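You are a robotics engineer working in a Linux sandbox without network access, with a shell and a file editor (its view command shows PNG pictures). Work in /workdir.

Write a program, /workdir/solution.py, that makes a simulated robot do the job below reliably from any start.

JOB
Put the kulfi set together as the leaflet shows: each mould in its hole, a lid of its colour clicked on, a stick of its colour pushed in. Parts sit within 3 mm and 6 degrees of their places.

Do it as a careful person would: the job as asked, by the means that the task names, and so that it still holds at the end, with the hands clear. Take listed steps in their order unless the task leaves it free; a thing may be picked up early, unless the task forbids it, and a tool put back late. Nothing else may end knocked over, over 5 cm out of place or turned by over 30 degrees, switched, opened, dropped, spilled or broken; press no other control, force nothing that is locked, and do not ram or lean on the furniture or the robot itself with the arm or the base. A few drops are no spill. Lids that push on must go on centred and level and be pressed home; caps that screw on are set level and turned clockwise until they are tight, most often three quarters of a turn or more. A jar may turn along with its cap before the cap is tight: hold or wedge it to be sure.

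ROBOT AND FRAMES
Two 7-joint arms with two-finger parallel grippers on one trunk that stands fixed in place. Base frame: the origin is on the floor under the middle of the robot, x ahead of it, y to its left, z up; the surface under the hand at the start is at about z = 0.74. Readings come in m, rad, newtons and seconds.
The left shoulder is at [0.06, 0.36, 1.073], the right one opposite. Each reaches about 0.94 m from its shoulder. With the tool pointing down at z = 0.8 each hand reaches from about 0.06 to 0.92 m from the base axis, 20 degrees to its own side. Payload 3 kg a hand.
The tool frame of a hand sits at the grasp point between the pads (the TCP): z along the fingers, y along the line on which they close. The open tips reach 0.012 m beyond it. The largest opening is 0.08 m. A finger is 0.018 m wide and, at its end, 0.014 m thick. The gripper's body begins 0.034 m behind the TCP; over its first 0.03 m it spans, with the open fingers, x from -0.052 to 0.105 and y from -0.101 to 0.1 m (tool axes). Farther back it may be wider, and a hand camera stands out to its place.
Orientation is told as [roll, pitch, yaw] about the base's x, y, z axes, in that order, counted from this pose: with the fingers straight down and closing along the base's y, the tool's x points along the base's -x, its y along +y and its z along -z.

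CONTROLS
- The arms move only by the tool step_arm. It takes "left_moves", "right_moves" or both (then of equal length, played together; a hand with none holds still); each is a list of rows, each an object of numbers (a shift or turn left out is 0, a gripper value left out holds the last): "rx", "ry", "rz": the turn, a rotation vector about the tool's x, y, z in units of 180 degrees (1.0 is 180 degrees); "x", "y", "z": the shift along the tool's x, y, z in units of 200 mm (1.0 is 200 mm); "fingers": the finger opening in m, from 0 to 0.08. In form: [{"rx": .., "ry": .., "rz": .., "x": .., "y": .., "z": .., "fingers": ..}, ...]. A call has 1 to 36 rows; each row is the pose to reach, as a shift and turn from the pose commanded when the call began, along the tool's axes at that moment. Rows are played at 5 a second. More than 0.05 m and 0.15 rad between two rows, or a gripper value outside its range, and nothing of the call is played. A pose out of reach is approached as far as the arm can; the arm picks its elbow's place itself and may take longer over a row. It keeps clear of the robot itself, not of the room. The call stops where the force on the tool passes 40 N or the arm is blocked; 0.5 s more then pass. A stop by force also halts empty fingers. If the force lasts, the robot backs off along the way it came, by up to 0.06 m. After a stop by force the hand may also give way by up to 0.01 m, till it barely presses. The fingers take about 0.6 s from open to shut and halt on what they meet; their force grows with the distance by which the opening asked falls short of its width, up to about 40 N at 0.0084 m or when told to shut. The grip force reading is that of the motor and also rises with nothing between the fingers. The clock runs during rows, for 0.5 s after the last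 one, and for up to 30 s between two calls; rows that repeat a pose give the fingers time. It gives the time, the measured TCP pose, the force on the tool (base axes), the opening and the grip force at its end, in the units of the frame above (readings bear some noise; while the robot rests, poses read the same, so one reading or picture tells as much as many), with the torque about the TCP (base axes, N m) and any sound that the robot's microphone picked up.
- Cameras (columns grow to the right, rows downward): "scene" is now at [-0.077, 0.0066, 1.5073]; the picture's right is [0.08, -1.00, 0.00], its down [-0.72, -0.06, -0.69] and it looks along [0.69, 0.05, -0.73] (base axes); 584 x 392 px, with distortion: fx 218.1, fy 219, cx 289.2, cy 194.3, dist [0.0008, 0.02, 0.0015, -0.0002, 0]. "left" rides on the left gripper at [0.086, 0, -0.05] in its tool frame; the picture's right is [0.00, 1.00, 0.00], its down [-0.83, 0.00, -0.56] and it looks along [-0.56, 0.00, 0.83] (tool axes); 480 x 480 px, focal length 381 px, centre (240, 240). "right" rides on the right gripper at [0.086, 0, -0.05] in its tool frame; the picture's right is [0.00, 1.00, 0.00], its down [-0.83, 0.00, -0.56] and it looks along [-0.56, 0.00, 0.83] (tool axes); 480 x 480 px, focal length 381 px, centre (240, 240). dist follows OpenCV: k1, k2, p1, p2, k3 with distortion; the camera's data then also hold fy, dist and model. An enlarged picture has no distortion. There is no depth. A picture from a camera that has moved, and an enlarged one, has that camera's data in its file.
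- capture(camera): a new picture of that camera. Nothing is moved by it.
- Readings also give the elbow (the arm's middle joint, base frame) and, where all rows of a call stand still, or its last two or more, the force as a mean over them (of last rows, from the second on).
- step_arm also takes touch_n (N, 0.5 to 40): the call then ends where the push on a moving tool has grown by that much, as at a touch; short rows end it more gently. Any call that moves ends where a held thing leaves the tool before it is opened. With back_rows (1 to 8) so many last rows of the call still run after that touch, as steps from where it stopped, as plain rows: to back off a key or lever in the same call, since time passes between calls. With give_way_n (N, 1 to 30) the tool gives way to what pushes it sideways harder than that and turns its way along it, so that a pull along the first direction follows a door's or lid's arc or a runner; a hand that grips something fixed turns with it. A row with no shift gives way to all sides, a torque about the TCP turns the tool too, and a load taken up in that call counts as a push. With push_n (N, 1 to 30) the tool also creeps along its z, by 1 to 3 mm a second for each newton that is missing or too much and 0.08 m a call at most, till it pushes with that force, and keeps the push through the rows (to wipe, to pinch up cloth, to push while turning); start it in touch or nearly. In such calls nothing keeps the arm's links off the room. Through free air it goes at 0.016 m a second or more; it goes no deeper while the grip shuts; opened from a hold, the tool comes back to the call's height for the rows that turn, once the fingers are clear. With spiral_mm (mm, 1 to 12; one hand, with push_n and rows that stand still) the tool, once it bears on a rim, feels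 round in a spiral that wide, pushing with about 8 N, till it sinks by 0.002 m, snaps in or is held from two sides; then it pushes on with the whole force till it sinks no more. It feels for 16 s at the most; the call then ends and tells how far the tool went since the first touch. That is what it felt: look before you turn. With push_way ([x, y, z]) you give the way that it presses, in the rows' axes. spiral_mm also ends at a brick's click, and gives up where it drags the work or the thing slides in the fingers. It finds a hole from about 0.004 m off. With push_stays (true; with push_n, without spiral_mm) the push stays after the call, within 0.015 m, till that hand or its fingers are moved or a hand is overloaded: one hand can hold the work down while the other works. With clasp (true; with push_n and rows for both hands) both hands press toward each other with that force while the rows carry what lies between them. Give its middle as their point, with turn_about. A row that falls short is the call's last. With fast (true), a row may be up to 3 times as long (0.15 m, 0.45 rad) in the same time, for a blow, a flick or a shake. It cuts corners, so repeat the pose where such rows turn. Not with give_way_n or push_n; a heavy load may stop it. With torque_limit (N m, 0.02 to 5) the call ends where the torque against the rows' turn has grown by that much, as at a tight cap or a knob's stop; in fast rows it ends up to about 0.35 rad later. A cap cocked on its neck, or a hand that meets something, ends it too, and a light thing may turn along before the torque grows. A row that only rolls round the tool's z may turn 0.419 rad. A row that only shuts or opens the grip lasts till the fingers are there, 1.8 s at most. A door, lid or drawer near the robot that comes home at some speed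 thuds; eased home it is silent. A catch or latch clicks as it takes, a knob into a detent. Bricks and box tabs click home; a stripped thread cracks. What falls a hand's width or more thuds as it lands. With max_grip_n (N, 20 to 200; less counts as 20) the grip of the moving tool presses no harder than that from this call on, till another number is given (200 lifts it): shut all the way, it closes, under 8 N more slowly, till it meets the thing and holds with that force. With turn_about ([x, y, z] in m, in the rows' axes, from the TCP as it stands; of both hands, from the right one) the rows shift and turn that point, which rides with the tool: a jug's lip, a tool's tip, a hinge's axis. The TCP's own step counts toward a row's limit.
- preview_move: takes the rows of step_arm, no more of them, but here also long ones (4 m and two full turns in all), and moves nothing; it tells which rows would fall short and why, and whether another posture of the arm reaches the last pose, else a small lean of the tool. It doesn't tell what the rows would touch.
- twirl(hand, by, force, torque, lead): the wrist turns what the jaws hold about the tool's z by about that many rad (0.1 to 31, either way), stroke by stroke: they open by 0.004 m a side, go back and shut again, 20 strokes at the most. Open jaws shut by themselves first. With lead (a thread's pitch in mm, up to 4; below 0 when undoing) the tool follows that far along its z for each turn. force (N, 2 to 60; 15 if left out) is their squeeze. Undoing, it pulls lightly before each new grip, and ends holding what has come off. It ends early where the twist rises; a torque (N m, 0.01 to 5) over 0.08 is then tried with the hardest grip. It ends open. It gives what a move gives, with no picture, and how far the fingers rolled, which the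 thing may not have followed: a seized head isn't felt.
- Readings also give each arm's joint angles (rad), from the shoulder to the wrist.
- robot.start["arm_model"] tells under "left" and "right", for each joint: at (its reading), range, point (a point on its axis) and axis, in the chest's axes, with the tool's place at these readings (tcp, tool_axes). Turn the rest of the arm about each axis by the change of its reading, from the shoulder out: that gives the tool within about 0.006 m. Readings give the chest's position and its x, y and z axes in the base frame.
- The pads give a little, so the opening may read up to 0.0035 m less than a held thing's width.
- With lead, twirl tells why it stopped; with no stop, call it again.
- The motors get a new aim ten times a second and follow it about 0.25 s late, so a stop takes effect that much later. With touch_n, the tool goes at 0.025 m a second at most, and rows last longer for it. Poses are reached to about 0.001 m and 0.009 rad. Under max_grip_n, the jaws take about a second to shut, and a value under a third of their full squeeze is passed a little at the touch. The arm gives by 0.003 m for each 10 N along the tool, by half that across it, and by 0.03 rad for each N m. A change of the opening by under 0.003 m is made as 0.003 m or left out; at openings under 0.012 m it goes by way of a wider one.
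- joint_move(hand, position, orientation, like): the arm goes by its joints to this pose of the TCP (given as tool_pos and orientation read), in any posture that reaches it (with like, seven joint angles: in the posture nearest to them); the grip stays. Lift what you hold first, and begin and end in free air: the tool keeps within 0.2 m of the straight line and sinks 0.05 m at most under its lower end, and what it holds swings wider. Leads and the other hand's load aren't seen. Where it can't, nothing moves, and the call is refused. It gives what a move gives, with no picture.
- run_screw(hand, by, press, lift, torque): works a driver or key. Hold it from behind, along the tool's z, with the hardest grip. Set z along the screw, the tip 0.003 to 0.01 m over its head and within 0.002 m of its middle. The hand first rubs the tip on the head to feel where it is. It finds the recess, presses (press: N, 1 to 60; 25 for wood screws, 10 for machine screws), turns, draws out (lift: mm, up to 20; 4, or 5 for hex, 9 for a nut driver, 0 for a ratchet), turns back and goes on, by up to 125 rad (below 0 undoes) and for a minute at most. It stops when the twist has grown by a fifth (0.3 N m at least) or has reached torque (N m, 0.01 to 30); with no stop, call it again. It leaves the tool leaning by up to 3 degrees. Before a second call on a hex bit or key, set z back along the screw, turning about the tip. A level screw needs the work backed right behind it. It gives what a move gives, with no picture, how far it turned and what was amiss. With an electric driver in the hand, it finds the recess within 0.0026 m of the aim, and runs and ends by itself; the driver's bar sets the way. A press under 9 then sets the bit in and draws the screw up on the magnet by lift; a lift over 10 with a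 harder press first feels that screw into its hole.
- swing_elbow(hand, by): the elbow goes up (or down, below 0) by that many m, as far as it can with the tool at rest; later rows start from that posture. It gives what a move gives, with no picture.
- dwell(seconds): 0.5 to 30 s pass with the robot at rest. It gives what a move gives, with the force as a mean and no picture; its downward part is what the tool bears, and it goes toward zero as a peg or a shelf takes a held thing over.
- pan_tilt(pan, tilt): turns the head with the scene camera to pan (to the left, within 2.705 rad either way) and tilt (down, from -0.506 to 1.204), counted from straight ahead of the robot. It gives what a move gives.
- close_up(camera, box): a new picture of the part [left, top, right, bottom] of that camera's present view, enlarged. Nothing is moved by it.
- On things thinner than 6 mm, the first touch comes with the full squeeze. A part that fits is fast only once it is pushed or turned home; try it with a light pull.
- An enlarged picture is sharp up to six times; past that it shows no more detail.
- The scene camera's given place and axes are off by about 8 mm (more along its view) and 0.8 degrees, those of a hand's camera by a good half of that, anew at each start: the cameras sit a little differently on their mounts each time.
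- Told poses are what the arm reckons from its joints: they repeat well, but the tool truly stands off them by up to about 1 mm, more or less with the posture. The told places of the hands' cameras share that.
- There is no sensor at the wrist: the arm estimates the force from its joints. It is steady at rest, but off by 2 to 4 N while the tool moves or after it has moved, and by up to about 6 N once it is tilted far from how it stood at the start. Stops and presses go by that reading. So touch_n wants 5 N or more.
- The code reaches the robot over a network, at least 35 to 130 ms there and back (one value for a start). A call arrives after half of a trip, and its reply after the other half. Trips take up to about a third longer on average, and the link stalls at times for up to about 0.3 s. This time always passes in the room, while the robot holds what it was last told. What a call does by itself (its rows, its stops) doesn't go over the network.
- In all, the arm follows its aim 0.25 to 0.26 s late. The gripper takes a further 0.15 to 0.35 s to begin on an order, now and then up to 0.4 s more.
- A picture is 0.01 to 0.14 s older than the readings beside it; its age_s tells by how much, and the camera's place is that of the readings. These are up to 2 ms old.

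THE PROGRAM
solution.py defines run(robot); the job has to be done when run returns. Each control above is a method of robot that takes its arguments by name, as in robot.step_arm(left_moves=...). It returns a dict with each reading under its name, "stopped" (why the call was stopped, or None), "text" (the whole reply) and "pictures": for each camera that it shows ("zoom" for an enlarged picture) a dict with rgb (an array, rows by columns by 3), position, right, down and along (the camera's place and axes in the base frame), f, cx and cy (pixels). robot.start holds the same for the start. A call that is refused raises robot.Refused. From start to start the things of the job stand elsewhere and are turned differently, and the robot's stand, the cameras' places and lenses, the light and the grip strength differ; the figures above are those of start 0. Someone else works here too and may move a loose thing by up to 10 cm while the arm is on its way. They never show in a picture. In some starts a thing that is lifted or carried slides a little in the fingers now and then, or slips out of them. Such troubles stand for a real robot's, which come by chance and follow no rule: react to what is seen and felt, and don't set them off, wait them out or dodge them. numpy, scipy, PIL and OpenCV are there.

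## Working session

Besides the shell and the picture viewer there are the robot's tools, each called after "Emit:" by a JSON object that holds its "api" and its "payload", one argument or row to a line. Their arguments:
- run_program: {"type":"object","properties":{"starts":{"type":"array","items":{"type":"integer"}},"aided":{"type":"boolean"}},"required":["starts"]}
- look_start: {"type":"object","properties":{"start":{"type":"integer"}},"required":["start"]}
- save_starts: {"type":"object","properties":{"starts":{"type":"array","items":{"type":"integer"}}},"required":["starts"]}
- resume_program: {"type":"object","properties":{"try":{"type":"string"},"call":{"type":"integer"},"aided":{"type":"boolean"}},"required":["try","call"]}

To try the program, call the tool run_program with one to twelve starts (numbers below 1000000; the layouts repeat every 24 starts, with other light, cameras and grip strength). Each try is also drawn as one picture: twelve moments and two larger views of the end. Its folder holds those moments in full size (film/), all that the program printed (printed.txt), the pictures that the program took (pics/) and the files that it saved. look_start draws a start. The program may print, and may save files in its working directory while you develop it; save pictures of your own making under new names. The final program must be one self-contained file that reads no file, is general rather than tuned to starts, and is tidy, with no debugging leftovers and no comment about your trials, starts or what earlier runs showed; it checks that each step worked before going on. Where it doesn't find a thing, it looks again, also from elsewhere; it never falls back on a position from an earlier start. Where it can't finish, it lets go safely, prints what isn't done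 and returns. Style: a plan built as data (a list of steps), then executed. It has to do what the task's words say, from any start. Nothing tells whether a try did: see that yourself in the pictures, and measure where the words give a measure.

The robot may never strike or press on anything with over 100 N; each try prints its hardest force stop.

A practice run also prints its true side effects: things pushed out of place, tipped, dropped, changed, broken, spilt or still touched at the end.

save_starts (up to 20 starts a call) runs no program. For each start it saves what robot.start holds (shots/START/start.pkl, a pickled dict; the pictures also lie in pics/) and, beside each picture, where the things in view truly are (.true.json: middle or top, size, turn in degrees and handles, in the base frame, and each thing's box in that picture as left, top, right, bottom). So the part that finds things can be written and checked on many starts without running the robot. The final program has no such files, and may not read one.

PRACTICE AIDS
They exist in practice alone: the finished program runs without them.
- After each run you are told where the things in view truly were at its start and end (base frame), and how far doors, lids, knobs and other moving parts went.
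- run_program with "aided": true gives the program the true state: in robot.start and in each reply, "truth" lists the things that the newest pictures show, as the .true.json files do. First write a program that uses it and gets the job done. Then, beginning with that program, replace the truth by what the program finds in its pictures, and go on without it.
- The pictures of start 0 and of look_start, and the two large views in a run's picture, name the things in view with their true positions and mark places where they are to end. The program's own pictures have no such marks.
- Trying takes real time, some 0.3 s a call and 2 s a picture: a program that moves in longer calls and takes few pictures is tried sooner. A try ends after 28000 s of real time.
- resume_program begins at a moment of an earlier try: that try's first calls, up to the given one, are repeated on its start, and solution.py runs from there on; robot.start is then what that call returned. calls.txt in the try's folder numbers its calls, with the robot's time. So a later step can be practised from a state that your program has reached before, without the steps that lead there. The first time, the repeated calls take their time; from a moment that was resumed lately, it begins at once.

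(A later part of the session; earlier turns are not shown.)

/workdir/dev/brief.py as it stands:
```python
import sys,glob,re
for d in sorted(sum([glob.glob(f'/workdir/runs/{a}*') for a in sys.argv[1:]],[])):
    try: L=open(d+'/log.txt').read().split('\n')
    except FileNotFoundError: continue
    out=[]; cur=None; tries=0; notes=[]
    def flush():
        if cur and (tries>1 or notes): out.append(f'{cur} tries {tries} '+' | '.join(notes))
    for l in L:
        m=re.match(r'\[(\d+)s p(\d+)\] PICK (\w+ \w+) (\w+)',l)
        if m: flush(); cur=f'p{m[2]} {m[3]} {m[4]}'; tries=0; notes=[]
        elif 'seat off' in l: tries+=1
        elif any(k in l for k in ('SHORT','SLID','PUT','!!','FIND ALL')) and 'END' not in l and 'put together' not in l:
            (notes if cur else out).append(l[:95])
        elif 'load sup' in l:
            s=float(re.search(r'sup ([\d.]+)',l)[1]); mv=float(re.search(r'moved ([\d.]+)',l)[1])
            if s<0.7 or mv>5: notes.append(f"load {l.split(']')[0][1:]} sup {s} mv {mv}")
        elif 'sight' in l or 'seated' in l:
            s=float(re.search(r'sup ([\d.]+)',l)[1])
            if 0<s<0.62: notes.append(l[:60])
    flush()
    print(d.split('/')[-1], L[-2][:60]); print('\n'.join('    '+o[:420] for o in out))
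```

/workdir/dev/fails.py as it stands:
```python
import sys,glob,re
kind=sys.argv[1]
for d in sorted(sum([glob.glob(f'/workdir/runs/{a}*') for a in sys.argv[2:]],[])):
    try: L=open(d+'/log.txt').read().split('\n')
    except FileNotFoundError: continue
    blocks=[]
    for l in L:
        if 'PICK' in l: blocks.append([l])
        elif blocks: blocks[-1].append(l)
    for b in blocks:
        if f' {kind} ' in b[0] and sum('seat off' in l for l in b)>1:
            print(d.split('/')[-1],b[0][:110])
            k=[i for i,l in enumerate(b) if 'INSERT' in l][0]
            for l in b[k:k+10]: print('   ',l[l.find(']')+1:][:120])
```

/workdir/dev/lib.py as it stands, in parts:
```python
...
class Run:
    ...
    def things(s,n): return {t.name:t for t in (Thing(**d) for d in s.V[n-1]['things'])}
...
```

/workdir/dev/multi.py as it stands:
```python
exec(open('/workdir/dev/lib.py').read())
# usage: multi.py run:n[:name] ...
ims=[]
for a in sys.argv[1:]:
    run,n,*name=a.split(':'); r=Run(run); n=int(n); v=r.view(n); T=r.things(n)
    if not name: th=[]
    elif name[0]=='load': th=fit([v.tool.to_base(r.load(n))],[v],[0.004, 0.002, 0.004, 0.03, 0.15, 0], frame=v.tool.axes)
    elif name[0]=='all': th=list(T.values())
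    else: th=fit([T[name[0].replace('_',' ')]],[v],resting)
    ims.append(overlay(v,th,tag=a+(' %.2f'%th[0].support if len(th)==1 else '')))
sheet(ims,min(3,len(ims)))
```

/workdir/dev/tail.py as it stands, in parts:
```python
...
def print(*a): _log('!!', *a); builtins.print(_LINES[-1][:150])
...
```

Emit:
{"api": "run_program", "payload": {
  "starts": [11,12,13,14,15,16,17],
  "aided": true
}}

```text
start 11: the program ran to its end; ended at 808 s after 488 calls; force stops 0; side effects: none; picture: runs/021_start11/film.png
truly, at the start (base frame, m): kulfi stand middle [0.803, -0.051, 0.765], turned 24.0 degrees; red mould middle [0.636, 0.276, 0.78], turned -92.0 degrees; red stick middle [0.605, 0.049, 0.791], turned -87.0 degrees; yellow mould middle [0.72, 0.212, 0.78], turned -124.0 degrees; yellow stick middle [0.598, 0.184, 0.791], turned -87.0 degrees; green mould middle [0.912, 0.355, 0.78], turned 117.0 degrees; green stick middle [0.608, 0.004, 0.791], turned -87.0 degrees; blue mould middle [0.717, 0.314, 0.78], turned -88.0 degrees; blue stick middle [0.603, 0.094, 0.791], turned -87.0 degrees; pink mould middle [0.688, 0.128, 0.78], turned -130.0 degrees; pink stick middle [0.61, -0.041, 0.791], turned -87.0 degrees; purple mould middle [0.807, 0.22, 0.78], turned 32.0 degrees; purple stick middle [0.601, 0.139, 0.791], turned -87.0 degrees; red lid middle [0.606, -0.397, 0.749], turned 50.0 degrees; yellow lid middle [0.692, -0.375, 0.749], turned 50.0 degrees; green lid middle [0.899, 0.103, 0.749], turned 79.0 degrees
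truly, at the end (base frame, m): kulfi stand middle [0.728, -0.021, 0.765], turned 93.0 degrees; red mould middle [0.76, 0.051, 0.788], turned -114.0 degrees; red stick middle [0.76, 0.051, 0.826], turned -87.0 degrees; yellow mould middle [0.764, -0.019, 0.788], turned -113.0 degrees; yellow stick middle [0.764, -0.019, 0.826], turned -107.0 degrees; green mould middle [0.768, -0.089, 0.788], turned 90.0 degrees; green stick middle [0.768, -0.089, 0.826], turned -97.0 degrees; blue mould middle [0.69, 0.047, 0.788], turned -89.0 degrees; blue stick middle [0.69, 0.047, 0.826], turned -88.0 degrees; pink mould middle [0.694, -0.023, 0.788], turned -42.0 degrees; pink stick middle [0.693, -0.022, 0.826], turned -87.0 degrees; purple mould middle [0.697, -0.093, 0.788], turned 41.0 degrees; purple stick middle [0.697, -0.093, 0.826], turned -107.0 degrees; red lid middle [0.76, 0.051, 0.829], turned 62.0 degrees; yellow lid middle [0.764, -0.019, 0.829], turned 64.0 degrees; green lid middle [0.768, -0.089, 0.829], turned -169.0 degrees
[328s p73] !! fit the green lid: the left hand met something on its way down
[808s p178] !! The kulfi set is put together.
[808s p178] !! END cpu 50 home 18

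start 12: the program ran to its end; ended at 739 s after 455 calls; force stops 0; side effects: none; picture: runs/021_start12/film.png
truly, at the start (base frame, m): kulfi stand middle [0.784, 0.089, 0.765], turned -78.0 degrees; red mould middle [0.794, 0.295, 0.78], turned 37.0 degrees; red stick middle [0.508, 0.142, 0.791], turned -83.0 degrees; yellow mould middle [0.52, 0.356, 0.78], turned 19.0 degrees; yellow stick middle [0.492, 0.276, 0.791], turned -83.0 degrees; green mould middle [0.684, 0.356, 0.78], turned 111.0 degrees; green stick middle [0.514, 0.097, 0.791], turned -83.0 degrees; blue mould middle [0.656, 0.457, 0.78], turned -139.0 degrees; blue stick middle [0.503, 0.187, 0.791], turned -83.0 degrees; pink mould middle [0.628, 0.238, 0.78], turned 13.0 degrees; pink stick middle [0.52, 0.053, 0.791], turned -83.0 degrees; purple mould middle [0.766, 0.492, 0.78], turned 66.0 degrees; purple stick middle [0.497, 0.231, 0.791], turned -83.0 degrees; red lid middle [0.639, -0.153, 0.749], turned -111.0 degrees; yellow lid middle [0.551, -0.284, 0.749], turned 6.0 degrees; green lid middle [0.548, -0.15, 0.749], turned 151.0 degrees
truly, at the end (base frame, m): kulfi stand middle [0.695, -0.016, 0.765], turned -108.0 degrees; red mould middle [0.751, 0.041, 0.788], turned 16.0 degrees; red stick middle [0.751, 0.041, 0.826], turned -82.0 degrees; yellow mould middle [0.729, -0.026, 0.788], turned -50.0 degrees; yellow stick middle [0.729, -0.026, 0.826], turned -93.0 degrees; green mould middle [0.708, -0.093, 0.788], turned 121.0 degrees; green stick middle [0.708, -0.093, 0.826], turned -102.0 degrees; blue mould middle [0.684, 0.062, 0.788], turned -169.0 degrees; blue stick middle [0.684, 0.061, 0.826], turned -83.0 degrees; pink mould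 middle [0.662, -0.004, 0.788], turned 2.0 degrees; pink stick middle [0.663, -0.005, 0.826], turned -84.0 degrees; purple mould middle [0.641, -0.071, 0.788], turned 26.0 degrees; purple stick middle [0.642, -0.072, 0.826], turned -105.0 degrees; red lid middle [0.751, 0.041, 0.829], turned -162.0 degrees; yellow lid middle [0.729, -0.026, 0.829], turned 66.0 degrees; green lid middle [0.708, -0.093, 0.829], turned 110.0 degrees
[739s p166] !! The kulfi set is put together.
[739s p166] !! END cpu 45 home 18

start 13: the program ran to its end; ended at 713 s after 439 calls; force stops 0; side effects: none; picture: runs/021_start13/film.png
truly, at the start (base frame, m): kulfi stand middle [0.778, 0.214, 0.765], turned 73.0 degrees; red mould middle [0.685, 0.027, 0.78], turned 102.0 degrees; red stick middle [0.525, -0.02, 0.791], turned -96.0 degrees; yellow mould middle [0.633, -0.085, 0.78], turned -124.0 degrees; yellow stick middle [0.539, 0.114, 0.791], turned -96.0 degrees; green mould middle [0.523, 0.469, 0.78], turned 119.0 degrees; green stick middle [0.521, -0.065, 0.791], turned -96.0 degrees; blue mould middle [0.592, 0.395, 0.78], turned -5.0 degrees; blue stick middle [0.53, 0.025, 0.791], turned -96.0 degrees; pink mould middle [0.593, 0.301, 0.78], turned 49.0 degrees; pink stick middle [0.516, -0.109, 0.791], turned -96.0 degrees; purple mould middle [0.749, 0.41, 0.78], turned -74.0 degrees; purple stick middle [0.534, 0.07, 0.791], turned -96.0 degrees; red lid middle [0.677, -0.387, 0.749], turned -154.0 degrees; yellow lid middle [0.895, -0.19, 0.749], turned -133.0 degrees; green lid middle [0.757, -0.206, 0.749], turned -17.0 degrees
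truly, at the end (base frame, m): kulfi stand middle [0.658, 0.066, 0.765], turned 92.0 degrees; red mould middle [0.69, 0.138, 0.788], turned 111.0 degrees; red stick middle [0.69, 0.137, 0.826], turned -76.0 degrees; yellow mould middle [0.693, 0.067, 0.788], turned -132.0 degrees; yellow stick middle [0.693, 0.067, 0.826], turned -96.0 degrees; green mould middle [0.696, -0.002, 0.788], turned 79.0 degrees; green stick middle [0.696, -0.003, 0.826], turned -105.0 degrees; blue mould middle [0.621, 0.135, 0.788], turned -14.0 degrees; blue stick middle [0.621, 0.136, 0.826], turned -45.0 degrees; pink mould middle [0.623, 0.065, 0.788], turned 52.0 degrees; pink stick middle [0.623, 0.066, 0.826], turned -75.0 degrees; purple mould middle [0.626, -0.005, 0.788], turned -85.0 degrees; purple stick middle [0.626, -0.006, 0.826], turned -96.0 degrees; red lid middle [0.69, 0.138, 0.829], turned -144.0 degrees; yellow lid middle [0.693, 0.067, 0.829], turned 170.0 degrees; green lid middle [0.696, -0.002, 0.829], turned -26.0 degrees
[713s p163] !! The kulfi set is put together.
[713s p163] !! END cpu 39 home 18

start 14: the program ran to its end; ended at 646 s after 424 calls; force stops 0; side effects: none; picture: runs/021_start14/film.png
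truly, at the start (base frame, m): kulfi stand middle [0.705, 0.05, 0.765], turned -90.0 degrees; red mould middle [0.82, 0.167, 0.78], turned -20.0 degrees; red stick middle [0.526, 0.024, 0.791], turned -92.0 degrees; yellow mould middle [0.787, 0.324, 0.78], turned -120.0 degrees; yellow stick middle [0.532, 0.159, 0.791], turned -92.0 degrees; green mould middle [0.671, 0.203, 0.78], turned -22.0 degrees; green stick middle [0.525, -0.021, 0.791], turned -92.0 degrees; blue mould middle [0.529, 0.414, 0.78], turned 73.0 degrees; blue stick middle [0.528, 0.069, 0.791], turned -92.0 degrees; pink mould middle [0.559, 0.281, 0.78], turned 23.0 degrees; pink stick middle [0.523, -0.066, 0.791], turned -92.0 degrees; purple mould middle [0.636, 0.378, 0.78], turned 140.0 degrees; purple stick middle [0.53, 0.114, 0.791], turned -92.0 degrees; red lid middle [0.529, -0.389, 0.749], turned 129.0 degrees; yellow lid middle [0.483, -0.181, 0.749], turned 93.0 degrees; green lid middle [0.636, -0.295, 0.749], turned -84.0 degrees
truly, at the end (base frame, m): kulfi stand middle [0.676, 0.02, 0.765], turned -80.0 degrees; red mould middle [0.698, 0.095, 0.788], turned -39.0 degrees; red stick middle [0.698, 0.096, 0.826], turned -82.0 degrees; yellow mould middle [0.71, 0.027, 0.788], turned -141.0 degrees; yellow stick middle [0.711, 0.026, 0.826], turned -92.0 degrees; green mould middle [0.724, -0.042, 0.788], turned -41.0 degrees; green stick middle [0.724, -0.041, 0.826], turned -102.0 degrees; blue mould middle [0.629, 0.083, 0.788], turned 74.0 degrees; blue stick middle [0.629, 0.083, 0.826], turned -82.0 degrees; pink mould middle [0.642, 0.013, 0.788], turned 32.0 degrees; pink stick middle [0.642, 0.013, 0.826], turned -82.0 degrees; purple mould middle [0.654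, -0.055, 0.788], turned 141.0 degrees; purple stick middle [0.654, -0.055, 0.826], turned -103.0 degrees; red lid middle [0.698, 0.095, 0.829], turned 149.0 degrees; yellow lid middle [0.71, 0.027, 0.829], turned 82.0 degrees; green lid middle [0.724, -0.042, 0.829], turned -74.0 degrees
[646s p157] !! The kulfi set is put together.
[646s p157] !! END cpu 36 home 18

start 15: the program ran to its end; ended at 745 s after 472 calls; force stops 0; side effects: none; picture: runs/021_start15/film.png
truly, at the start (base frame, m): kulfi stand middle [0.761, 0.035, 0.765], turned 175.0 degrees; red mould middle [0.664, 0.288, 0.78], turned 179.0 degrees; red stick middle [0.553, 0.121, 0.791], turned -83.0 degrees; yellow mould middle [0.667, 0.488, 0.78], turned -114.0 degrees; yellow stick middle [0.538, 0.255, 0.791], turned -83.0 degrees; green mould middle [0.87, 0.513, 0.78], turned -95.0 degrees; green stick middle [0.558, 0.076, 0.791], turned -83.0 degrees; blue mould middle [0.751, 0.574, 0.78], turned -180.0 degrees; blue stick middle [0.548, 0.166, 0.791], turned -83.0 degrees; pink mould middle [0.735, 0.303, 0.78], turned -156.0 degrees; pink stick middle [0.564, 0.032, 0.791], turned -83.0 degrees; purple mould middle [0.862, 0.273, 0.78], turned -49.0 degrees; purple stick middle [0.543, 0.21, 0.791], turned -83.0 degrees; red lid middle [0.803, -0.393, 0.749], turned -128.0 degrees; yellow lid middle [0.628, -0.146, 0.749], turned 98.0 degrees; green lid middle [0.838, -0.252, 0.749], turned 27.0 degrees
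truly, at the end (base frame, m): kulfi stand middle [0.685, 0.006, 0.765], turned -95.0 degrees; red mould middle [0.727, 0.073, 0.788], turned 151.0 degrees; red stick middle [0.727, 0.073, 0.826], turned -82.0 degrees; yellow mould middle [0.72, 0.004, 0.788], turned -154.0 degrees; yellow stick middle [0.72, 0.004, 0.826], turned -94.0 degrees; green mould middle [0.714, -0.067, 0.788], turned 173.0 degrees; green stick middle [0.715, -0.067, 0.826], turned -104.0 degrees; blue mould middle [0.656, 0.078, 0.788], turned 160.0 degrees; blue stick middle [0.656, 0.079, 0.826], turned -83.0 degrees; pink mould middle [0.65, 0.009, 0.788], turned -153.0 degrees; pink stick middle [0.65, 0.008, 0.826], turned -83.0 degrees; purple mould middle [0.644, -0.061, 0.788], turned -89.0 degrees; purple stick middle [0.645, -0.061, 0.826], turned -104.0 degrees; red lid middle [0.727, 0.073, 0.829], turned -126.0 degrees; yellow lid middle [0.72, 0.004, 0.829], turned 78.0 degrees; green lid middle [0.714, -0.067, 0.829], turned 66.0 degrees
[82s p22] !! find the set and read the leaflet: the leaflet could not be read
[745s p179] !! The kulfi set is put together.
[745s p179] !! END cpu 45 home 18

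start 16: the program ran to its end; ended at 704 s after 439 calls; force stops 0; side effects: none; picture: runs/021_start16/film.png
truly, at the start (base frame, m): kulfi stand middle [0.805, 0.171, 0.765], turned -14.0 degrees; red mould middle [0.518, 0.199, 0.78], turned 55.0 degrees; red stick middle [0.602, 0.075, 0.791], turned -90.0 degrees; yellow mould middle [0.753, 0.448, 0.78], turned 176.0 degrees; yellow stick middle [0.601, 0.21, 0.791], turned -90.0 degrees; green mould middle [0.831, 0.359, 0.78], turned -44.0 degrees; green stick middle [0.602, 0.03, 0.791], turned -90.0 degrees; blue mould middle [0.623, 0.41, 0.78], turned 25.0 degrees; blue stick middle [0.602, 0.12, 0.791], turned -90.0 degrees; pink mould middle [0.938, 0.469, 0.78], turned 137.0 degrees; pink stick middle [0.602, -0.015, 0.791], turned -90.0 degrees; purple mould middle [0.727, 0.625, 0.78], turned -72.0 degrees; purple stick middle [0.601, 0.165, 0.791], turned -90.0 degrees; red lid middle [0.872, -0.263, 0.749], turned 156.0 degrees; yellow lid middle [0.639, -0.215, 0.749], turned 164.0 degrees; green lid middle [0.743, -0.02, 0.749], turned 50.0 degrees
truly, at the end (base frame, m): kulfi stand middle [0.731, 0.021, 0.765], turned -84.0 degrees; red mould middle [0.759, 0.094, 0.788], turned 32.0 degrees; red stick middle [0.602, 0.075, 0.791], turned -90.0 degrees; yellow mould middle [0.765, 0.024, 0.788], turned 156.0 degrees; yellow stick middle [0.601, 0.21, 0.791], turned -90.0 degrees; green mould middle [0.774, -0.045, 0.788], turned -55.0 degrees; green stick middle [0.602, 0.03, 0.791], turned -90.0 degrees; blue mould middle [0.688, 0.087, 0.788], turned 25.0 degrees; blue stick middle [0.602, 0.12, 0.791], turned -90.0 degrees; pink mould middle [0.696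, 0.017, 0.788], turned 97.0 degrees; pink stick middle [0.602, -0.015, 0.791], turned -90.0 degrees; purple mould middle [0.704, -0.052, 0.788], turned -90.0 degrees; purple stick middle [0.601, 0.165, 0.791], turned -90.0 degrees; red lid middle [0.759, 0.094, 0.829], turned -164.0 degrees; yellow lid middle [0.765, 0.024, 0.829], turned 154.0 degrees; green lid middle [0.774, -0.045, 0.829], turned 9.0 degrees
[80s p22] !! find the set and read the leaflet: the leaflet could not be read
[562s p134] !! fit the blue lid: found no way to bring the blue lid to its seat
[562s p134] !! fit the blue lid: found no way to bring the blue lid to its seat
[595s p144] !! fit the blue lid: found no way to bring the blue lid to its seat
[630s p154] !! fit the blue lid: found no way to bring the blue lid to its seat
[664s p164] !! fit the blue lid: found no way to bring the blue lid to its seat
[699s p174] !! fit the blue lid: found no way to bring the blue lid to its seat
[704s p174] !! Not done: fit the blue lid; fit the green stick; fit the yellow stick; fit the red stick; fit the purple stick; fit the pink stick; fit
[704s p174] !! END cpu 51 home 11

start 17: the program ran to its end; ended at 729 s after 455 calls; force stops 0; side effects: none; picture: runs/021_start17/film.png
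truly, at the start (base frame, m): kulfi stand middle [0.773, 0.044, 0.765], turned -117.0 degrees; red mould middle [0.717, 0.45, 0.78], turned -32.0 degrees; red stick middle [0.488, -0.055, 0.791], turned -88.0 degrees; yellow mould middle [0.563, 0.299, 0.78], turned -24.0 degrees; yellow stick middle [0.483, 0.08, 0.791], turned -88.0 degrees; green mould middle [0.585, 0.092, 0.78], turned -16.0 degrees; green stick middle [0.49, -0.1, 0.791], turned -88.0 degrees; blue mould middle [0.644, 0.262, 0.78], turned -120.0 degrees; blue stick middle [0.487, -0.01, 0.791], turned -88.0 degrees; pink mould middle [0.815, 0.356, 0.78], turned 159.0 degrees; pink stick middle [0.491, -0.145, 0.791], turned -88.0 degrees; purple mould middle [0.686, 0.347, 0.78], turned 81.0 degrees; purple stick middle [0.485, 0.035, 0.791], turned -88.0 degrees; red lid middle [0.522, -0.348, 0.749], turned -169.0 degrees; yellow lid middle [0.831, -0.395, 0.749], turned -81.0 degrees; green lid middle [0.579, -0.045, 0.749], turned -108.0 degrees
truly, at the end (base frame, m): kulfi stand middle [0.697, -0.001, 0.765], turned -97.0 degrees; red mould middle [0.74, 0.065, 0.788], turned -64.0 degrees; yellow mould middle [0.732, -0.005, 0.788], turned -44.0 degrees; yellow stick middle [0.733, -0.005, 0.826], turned -78.0 degrees; green mould middle [0.725, -0.075, 0.788], turned -18.0 degrees; green stick middle [0.725, -0.075, 0.826], turned -97.0 degrees; blue mould middle [0.67, 0.073, 0.788], turned -134.0 degrees; blue stick middle [0.67, 0.074, 0.826], turned -88.0 degrees; pink mould middle [0.663, 0.004, 0.788], turned 150.0 degrees; pink stick middle [0.664, 0.004, 0.826], turned -77.0 degrees; purple mould middle [0.655, -0.067, 0.788], turned 71.0 degrees; purple stick middle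 [0.655, -0.067, 0.826], turned -88.0 degrees; red lid middle [0.74, 0.065, 0.829], turned 179.0 degrees; yellow lid middle [0.732, -0.005, 0.829], turned -81.0 degrees; green lid middle [0.725, -0.075, 0.829], turned -60.0 degrees; blue lid middle [0.67, 0.073, 0.829], turned 85.0 degrees
[729s p166] !! The kulfi set is put together.
[729s p166] !! END cpu 51 home 18
```

```bash
cd /workdir; python dev/brief.py 021; cat runs/021*/log.txt | grep servo | head -40 | cut -c1-100; grep -B1 -A10 "PICK green lid" runs/021_start11/log.txt | cut -c1-170 | head -40
```

```text
021_start11 [808s p178] !! END cpu 50 home 18
    [82s p22] FIND ALL
    p25 green mould left tries 1 load 135s p29 sup 0.77 mv 5.8
    p67 green lid left tries 2 [313s p72]  PUT cost 6.21 [718.4 171.1 764.8] lean 90 yaw -100 tilt 31 | [328s p73] !! fit the green lid: the left hand met something on its way down | [371s p83] FIND ALL | [388s p85]  PUT cost 4.70 [720. 320. 740.] lean 0 yaw -80 tilt -54
    p115 pink lid right tries 2 [546s p118]    sight pink lid sup 0.58 shift [-0.7  0.2  0.4 | load 550s p119 sup 0.68 mv 5.2
021_start12 [739s p166] !! END cpu 45 home 18
    [80s p22] FIND ALL
    p25 blue lid right tries 0 [131s p29]  PUT cost 1.86 [ 680. -220.  740.] lean 0 yaw -40 tilt -36
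    p101 pink lid left tries 1 load 478s p105 sup 0.61 mv 0.7
    p108 blue lid right tries 3 
021_start13 [713s p163] !! END cpu 39 home 18
    [84s p22] FIND ALL
    p22 red mould left tries 0 [104s p26]  PUT cost 1.03 [520. 240. 740.] lean 0 yaw -60 tilt -1
021_start14 [646s p157] !! END cpu 36 home 18
    [86s p22] FIND ALL
021_start15 [745s p179] !! END cpu 45 home 18
    [82s p22] !! find the set and read the leaflet: the leaflet could not be read
    [160s p44] FIND ALL
021_start16 [704s p174] !! END cpu 51 home 11
    [80s p22] !! find the set and read the leaflet: the leaflet could not be read
    [155s p44] FIND ALL
    p44 green lid left tries 0 [176s p48]  PUT cost 1.61 [660. 500. 740.] lean 0 yaw -70 tilt 5
    p109 red lid right tries 3 
    p127 pink lid right tries 1 [562s p134] !! fit the blue lid: found no way to bring the blue lid to its seat | [562s p134] !! fit the blue lid: found no way to bring the blue lid to its seat | [595s p144] FIND ALL | [595s p144] !! fit the blue lid: found no way to bring the blue lid to its seat | [630s p154] FIND ALL | [630s p154] !! fit the blue lid: found no way to bring the blue lid to its seat | [664s p164] FIND A
021_start17 [729s p166] !! END cpu 51 home 18
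    [76s p22] FIND ALL
    p25 green lid left tries 0 [136s p29]  PUT cost 1.02 [ 500. -240.  740.] lean 0 yaw -110 tilt -6 | load 142s p30 sup 0.68 mv 0.5
    p94 purple lid right tries 3 load 442s p98 sup 0.75 mv 5.3
[148s p31]    servo hover [ 0.1  0.6 -0.2] end [ 0.5 -0.6]
[176s p38]    servo hover [ 0.4  0.7 -0.6] end [-0.1  0.3]
[203s p45]    servo hover [-0.1  0.4 -0.4] end [-0.7 -0.3]
[231s p52]    servo hover [-0.3 -1.   0. ] end [ 0.7 -0.5]
[260s p59]    servo hover [ 0.6 -0.7 -0.3] end [-0.1  0. ]
[287s p66]    servo hover [ 0.2 -0.6 -0.7] end [0.6 0.3]
[433s p93]    servo hover [-0.1  0.3 -0.1] end [ 0.8 -0.7]
[471s p100]    servo hover [ 0.1  0.5 -0.1] end [ 0.8 -0.2]
[502s p107]    servo hover [ 0.2  0.  -0. ] end [ 0.7 -0.5]
[530s p114]    servo hover [-0.3 -0.1 -0. ] end [-0.3  0.3]
[563s p122]    servo hover [ 0.7 -0.5 -0. ] end [0.4 0.1]
[592s p129]    servo hover [ 0.1 -0.1  0.4] end [1.2 0.2]
[619s p136]    servo hover [-0.4  0.3 -0.2] end [0.9 0.7]
[646s p143]    servo hover [-0.1  0.1 -0.6] end [-0. -0.]
[680s p150]    servo hover [ 0.2 -0.4  0.6] end [-0.4 -0.7]
[714s p157]    servo hover [ 0.2  0.3 -0.1] end [0.  0.1]
[746s p164]    servo hover [0.3 0.3 0.3] end [-0.1 -0.9]
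[772s p171]    servo hover [-0.2  0.3 -0.4] end [0.7 0.4]
[186s p37]    servo hover [ 0.7 -0.7 -0. ] end [ 0.9 -0.4]
[217s p44]    servo hover [ 0.5 -0.1  1.2] end [-0.4 -0.4]
[244s p51]    servo hover [0.9 0.3 0.2] end [-0.2 -0.5]
[274s p58]    servo hover [ 0.3 -0.3 -0.2] end [ 1.  -0.3]
[300s p65]    servo hover [-0.1  0.4 -0.4] end [ 0.6 -0.5]
[330s p72]    servo hover [ 0.6 -0.5  0.2] end [0.2 0.3]
[363s p79]    servo hover [0.2 0.4 0.5] end [0.1 0.1]
[391s p86]    servo hover [0.6 0.  0.4] end [0.7 0.4]
[419s p93]    servo hover [ 0.4 -0.2 -0.2] end [0.7 0.8]
[452s p100]    servo hover [-0.1 -0.2  0.3] end [0.6 0. ]
[489s p107]    servo hover [ 0.2 -0.1  0.5] end [ 0.5 -0.2]
[522s p114]    servo hover [-0.2  0.3  0.6] end [0.5 0. ]
[534s p117]    servo hover [ 0.2 -0.1 -0.8] end [0.3 0.3]
[563s p124]    servo hover [-0.1  0.8  0.6] end [0.1 0.4]
[596s p131]    servo hover [1.3 0.3 1.1] end [ 0.7 -0.3]
[623s p138]    servo hover [-0.2 -0.2  0.5] end [ 0.4 -0.1]
[650s p145]    servo hover [ 0.1 -0.3  0.3] end [0.7 0.1]
[676s p152]    servo hover [ 0.3 -0.2 -0. ] end [ 0.8 -0.2]
[703s p159]    servo hover [-0.2 -0.3  0.3] end [ 0.8 -0.9]
[164s p37]    servo hover [ 0.4 -0.5 -0. ] end [ 0.2 -1. ]
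[192s p44]    servo hover [-0.5 -0.3  0.5] end [ 1.1 -0.8]
[218s p51]    servo hover [ 0.7 -0.1  0.2] end [-0.1 -0.3]
[291s p67]    seated sup 0.94 [-0.1  0.2 -0.3] lean 0.2
[291s p67] PICK green lid left cost 2.30 w 50 at [897.9 102.7 740. ] lean 0 yaw 170 tilt -35
[298s p68]    sight green lid sup 0.92 shift [0.3 0.3 0.1] err[-0.8  0.1  0.1]
[304s p69]    sight green lid sup 0.94 shift [-0.2  0.3 -0.5] err[-1.   0.3 -0.4]
[305s p70]    sight green lid sup 0.91 shift [ 0.3 -0.3 -0.4] err[-0.7  0.  -0.8]
[309s p71]    load sup 0.85 moved 0.2 foot [-9.5 -0.1 13.6] axis [33.4 -0.1] err[-1.   0.2 -0.4]
[309s p71]  INSERT cost 0.90 [765.4 -89.4 820. ] yaw 140 tilt -36
[313s p72]    load sup 0.85 moved 4.0 foot [-13.5  -0.1  14.3] axis [49.1 -0.1] err[-0.3 -0.9 -4.1]
[313s p72]    seat off [-0.3  0.7 -0. ] 
[313s p72]  PUT cost 6.21 [718.4 171.1 764.8] lean 90 yaw -100 tilt 31
[320s p73]    load sup 0.83 moved 2.5 foot [-11.    0.   14.7] axis [36.7 -0.6] err[-0.9 -2.4 -1.6]
[328s p73]    stop touch 7.0 heard None z 0.7815 F [1.0, 0.3, 0.7] gap 0.0491
--
[408s p87]    sight green lid sup 0.93 shift [ 0.6 -3.5  0.1] err[-0.4 -0.5  0.1]
[408s p87] PICK green lid left cost 0.24 w 50 at [720.6 316.5 740.1] lean 0 yaw -50 tilt 20
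[412s p88]    sight green lid sup 0.91 shift [ 0.9 -0.5 -1.1] err[ 0.4 -1.  -1. ]
[417s p89]    sight green lid sup 0.94 shift [-0.3 -0.1  0.3] err[ 0.1 -1.1 -0.7]
[419s p90]    sight green lid sup 0.94 shift [-0.1 -0.2  0.2] err[ 0.  -1.3 -0.5]
[423s p91]    load sup 0.91 moved 0.3 foot [ 5.9 -0.1 15.5] axis [-19.7  -0.1] err[-0.7 -1.2 -0.3]
[423s p91]  INSERT cost 0.28 [766.1 -90.1 820. ] yaw -40 tilt 20
[427s p92]    load sup 0.89 moved 0.1 foot [ 5.8 -0.1 15.6] axis [-19.6  -0.1] err[ 0.1 -0.8 -0.1]
[427s p92]    seat off [-1.4  1.6 -0.2] 
[433s p93]    stop touch 7.0 heard None z 0.8375 F [1.2, 0.5, 3.0] gap 0.0488
[433s p93]    servo hover [-0.1  0.3 -0.1] end [ 0.8 -0.7]
[437s p93]    stop touch 26 heard snap z 0.8362 F [-2.1, 1.6, 5.2] gap 0.0484
```

View /workdir/runs/021_start16/film.png

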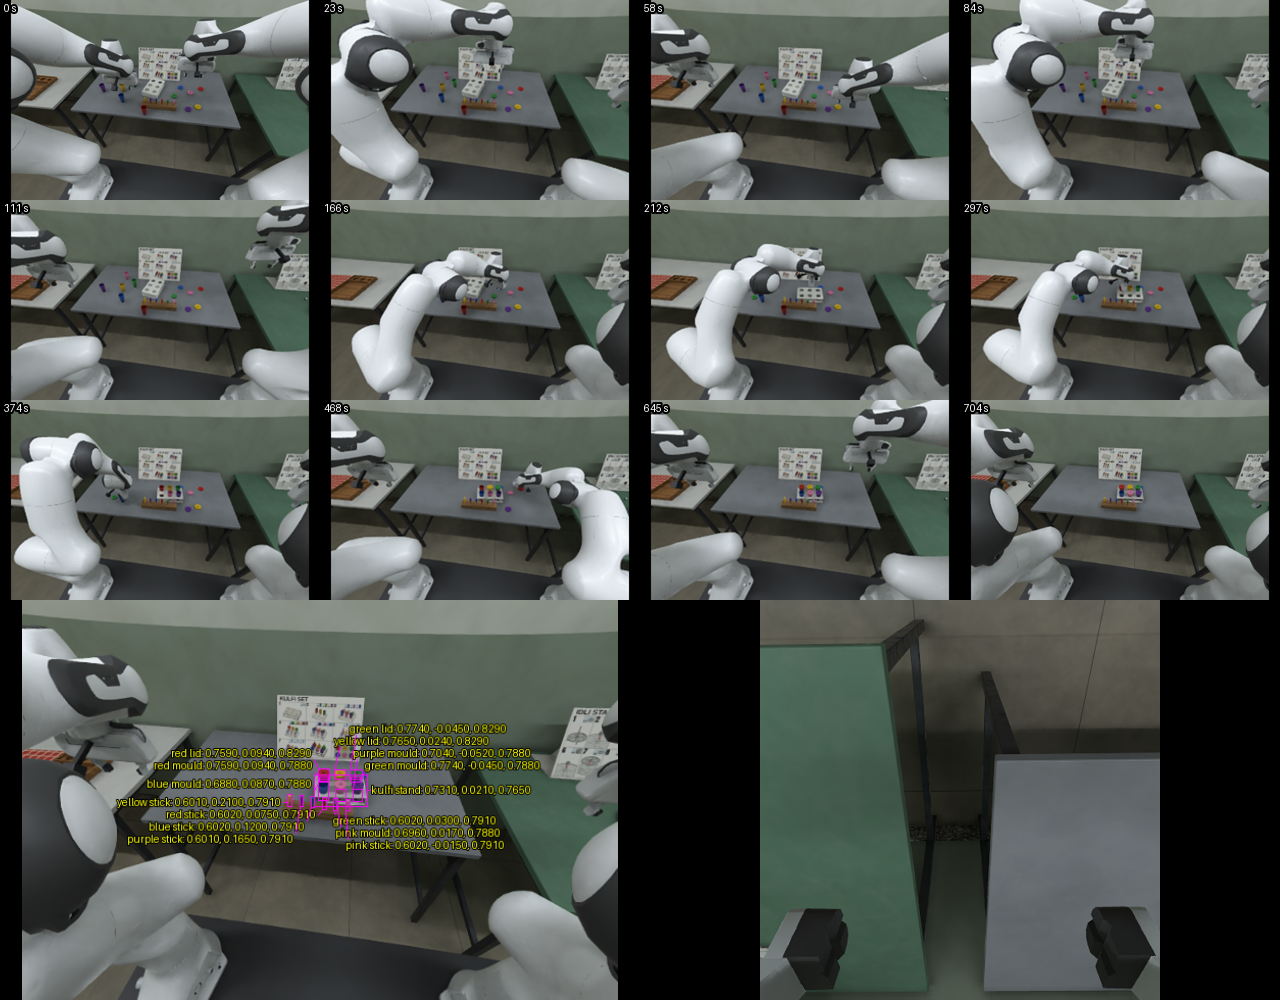

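```bash
cd /workdir && grep "STAND\|LEARNT" runs/021_start16/log.txt | cut -c1-200; python - <<'EOF'
exec(open('/workdir/dev/lib.py').read())
r=Run('021_start16')
for n in (45,134):
    T=r.things(n); print({k:(t.foot*1e3).round().tolist() for k,t in T.items() if 'lid' in k or 'leaf' in k or 'stand' in k or 'rack' in k}, np.degrees(T['white leaflet'].yaw))
EOF
python dev/fails.py lid 021 | cut -c1-110; python dev/multi.py 021_start16:{136,141,142}:all 021_start16:{2,3,7}
```

```text
[155s p44] LEARNT ['red', 'yellow', 'green', 'blue', 'pink', 'purple'] [[-1.8, 2.0, 0.6, -1.4, -5.2, -5.3], [-1.9, -1.9, -3.6, 7.9, -2.7, 4.4]]
[155s p44] STAND [806.3 170.5 740. ] -14 shift [ -75. -150.    0.] twist -70 ['green lid']
[192s p50] STAND [806.3 170.5 740. ] -14 shift [ -75. -150.    0.] twist -70 []
{'white stand': [806.0, 170.0, 740.0], 'wood rack': [600.0, 96.0, 740.0], 'white leaflet': [995.0, 12.0, 783.0], 'red lid': [872.0, -261.0, 740.0], 'yellow lid': [639.0, -214.0, 740.0], 'green lid': [742.0, -19.0, 740.0], 'blue lid': [867.0, -72.0, 740.0], 'purple lid': [605.0, -136.0, 740.0], 'pink lid': [803.0, -160.0, 740.0]} -87.59790741403494
{'white stand': [732.0, 20.0, 740.0], 'wood rack': [600.0, 96.0, 740.0], 'white leaflet': [995.0, 12.0, 783.0], 'blue lid': [867.0, -72.0, 740.0], 'green lid': [773.0, -46.0, 820.0], 'yellow lid': [766.0, 24.0, 820.0], 'red lid': [759.0, 93.0, 820.0], 'purple lid': [704.0, -53.0, 820.0], 'pink lid': [697.0, 18.0, 820.0]} -87.59790741403494
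021_start11 [291s p67] PICK green lid left cost 2.30 w 50 at [897.9 102.7 740. ] lean 0 yaw 170 tilt -35
      INSERT cost 0.90 [765.4 -89.4 820. ] yaw 140 tilt -36
        load sup 0.85 moved 4.0 foot [-13.5  -0.1  14.3] axis [49.1 -0.1] err[-0.3 -0.9 -4.1]
        seat off [-0.3  0.7 -0. ] 
      PUT cost 6.21 [718.4 171.1 764.8] lean 90 yaw -100 tilt 31
        load sup 0.83 moved 2.5 foot [-11.    0.   14.7] axis [36.7 -0.6] err[-0.9 -2.4 -1.6]
        stop touch 7.0 heard None z 0.7815 F [1.0, 0.3, 0.7] gap 0.0491
     !! fit the green lid: the left hand met something on its way down
        unwind left [-0.316, 0.422, 0.442, 1.67, -0.202, 1.098, 0.182]
     FIND ALL
        found; weak [] missing [] home 6
021_start11 [536s p115] PICK pink lid right cost 0.13 w 50 at [ 859.8 -329.8  740. ] lean 0 yaw 0 tilt 10
      INSERT cost 0.33 [692.3 -24.2 820. ] yaw 50 tilt 21
        load sup 0.92 moved 4.4 foot [ 1.7  0.  14.8] axis [-9.8 -0.1] 
        seat off [ 0.  -0.1  0.8] 
      INSERT cost 0.07 [692.3 -24.2 820. ] yaw 50 tilt 10
        load sup 0.92 moved 0.3 foot [ 1.9  0.  14.6] axis [-10.  -0.] 
        seat off [0.  0.3 0.7] 
        stop touch 7.0 heard None z 0.8352 F [1.9, 0.4, 1.2] gap 0.0491
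        servo hover [ 0.7 -0.5 -0. ] end [0.4 0.1]
        stop touch 26 heard snap z 0.8334 F [-1.0, -1.3, 2.1] gap 0.0491
        seated sup 0.92 [ 0.8  0.3 -0.3] lean 0.4
021_start12 [494s p108] PICK blue lid right cost 0.00 w 50 at [ 680.4 -220.6  739.8] lean 0 yaw 60 tilt -0
      INSERT cost 0.01 [682.9  62.4 820. ] yaw 120 tilt 1
        load sup 0.91 moved 0.2 foot [ 0.4 -0.1 13.5] axis [-0.8  0.1] 
        seat off [-1.1  1.2 -3.1] 
        stop touch 7.0 heard None z 0.8368 F [2.3, 0.1, 1.5] gap 0.0491
        servo hover [-0.2  0.3  0.6] end [0.5 0. ]
        load sup 0.92 moved 0.5 foot [ 0.8 -0.  13.9] axis [-9.9 -0.2] 
        seat off [-1.3  1.2 -3.7] 
      INSERT cost 0.08 [682.9  62.4 820. ] yaw 30 tilt 10
        load sup 0.92 moved 0.0 foot [ 0.8 -0.1 13.9] axis [-9.9 -0.2] 
        seat off [-0.6 -0.2  1.3] 
021_start16 [459s p109] PICK red lid right cost 0.25 w 50 at [ 872.5 -261.4  740. ] lean 0 yaw 20 tilt 20
      INSERT cost 0.29 [759.3  93.4 820. ] yaw 60 tilt 20
        load sup 0.92 moved 0.2 foot [ 4.2 -0.1 15. ] axis [-19.8   0.1] err[ 0.5  1.9 -0.7]
        seat off [-0.3  2.4 -0.2] 
        stop touch 7.0 heard None z 0.8410 F [1.9, 0.9, 0.6] gap 0.0478
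        servo hover [-0.4  0.7 -0. ] end [1.  0.2]
        load sup 0.92 moved 0.1 foot [ 4.1 -0.  15.1] axis [-19.7   0.1] err[0.9 1.4 0. ]
        seat off [-0.1  1.7 -0.1] 
        stop touch 7.0 heard None z 0.8415 F [0.7, 0.1, 1.0] gap 0.0478
        servo hover [-0.   0.4  0.8] end [0.9 0.4]
        load sup 0.92 moved 0.0 foot [ 4.1 -0.  15.1] axis [-19.7   0. ] err[ 1.3  2.2 -0.5]
021_start17 [428s p94] PICK purple lid right cost 0.03 w 50 at [ 812.  -203.7  740. ] lean 0 yaw 10 tilt 5
      INSERT cost 0.02 [653.6 -66.9 820. ] yaw 130 tilt 1
        load sup 0.91 moved 5.0 foot [ 1.  -0.  13.5] axis [-5.5  0.1] 
        seat off [ 0.8  1.9 -3.3] 
        stop touch 7.0 heard None z 0.8366 F [-1.4, -2.2, 2.1] gap 0.049
        servo hover [-0.3 -0.3 -0.2] end [ 1.2 -0.2]
        load sup 0.89 moved 0.2 foot [ 1.  -0.1 13.7] axis [-10.7   0.9] 
        seat off [ 1.1  1.3 -3.2] 
      INSERT cost 0.08 [653.6 -66.9 820. ] yaw 40 tilt 11
        load sup 0.92 moved 0.2 foot [ 0.8 -0.1 13.8] axis [-10.7   0.8] 
        seat off [ 2.4 -0.4  0.4] 
```

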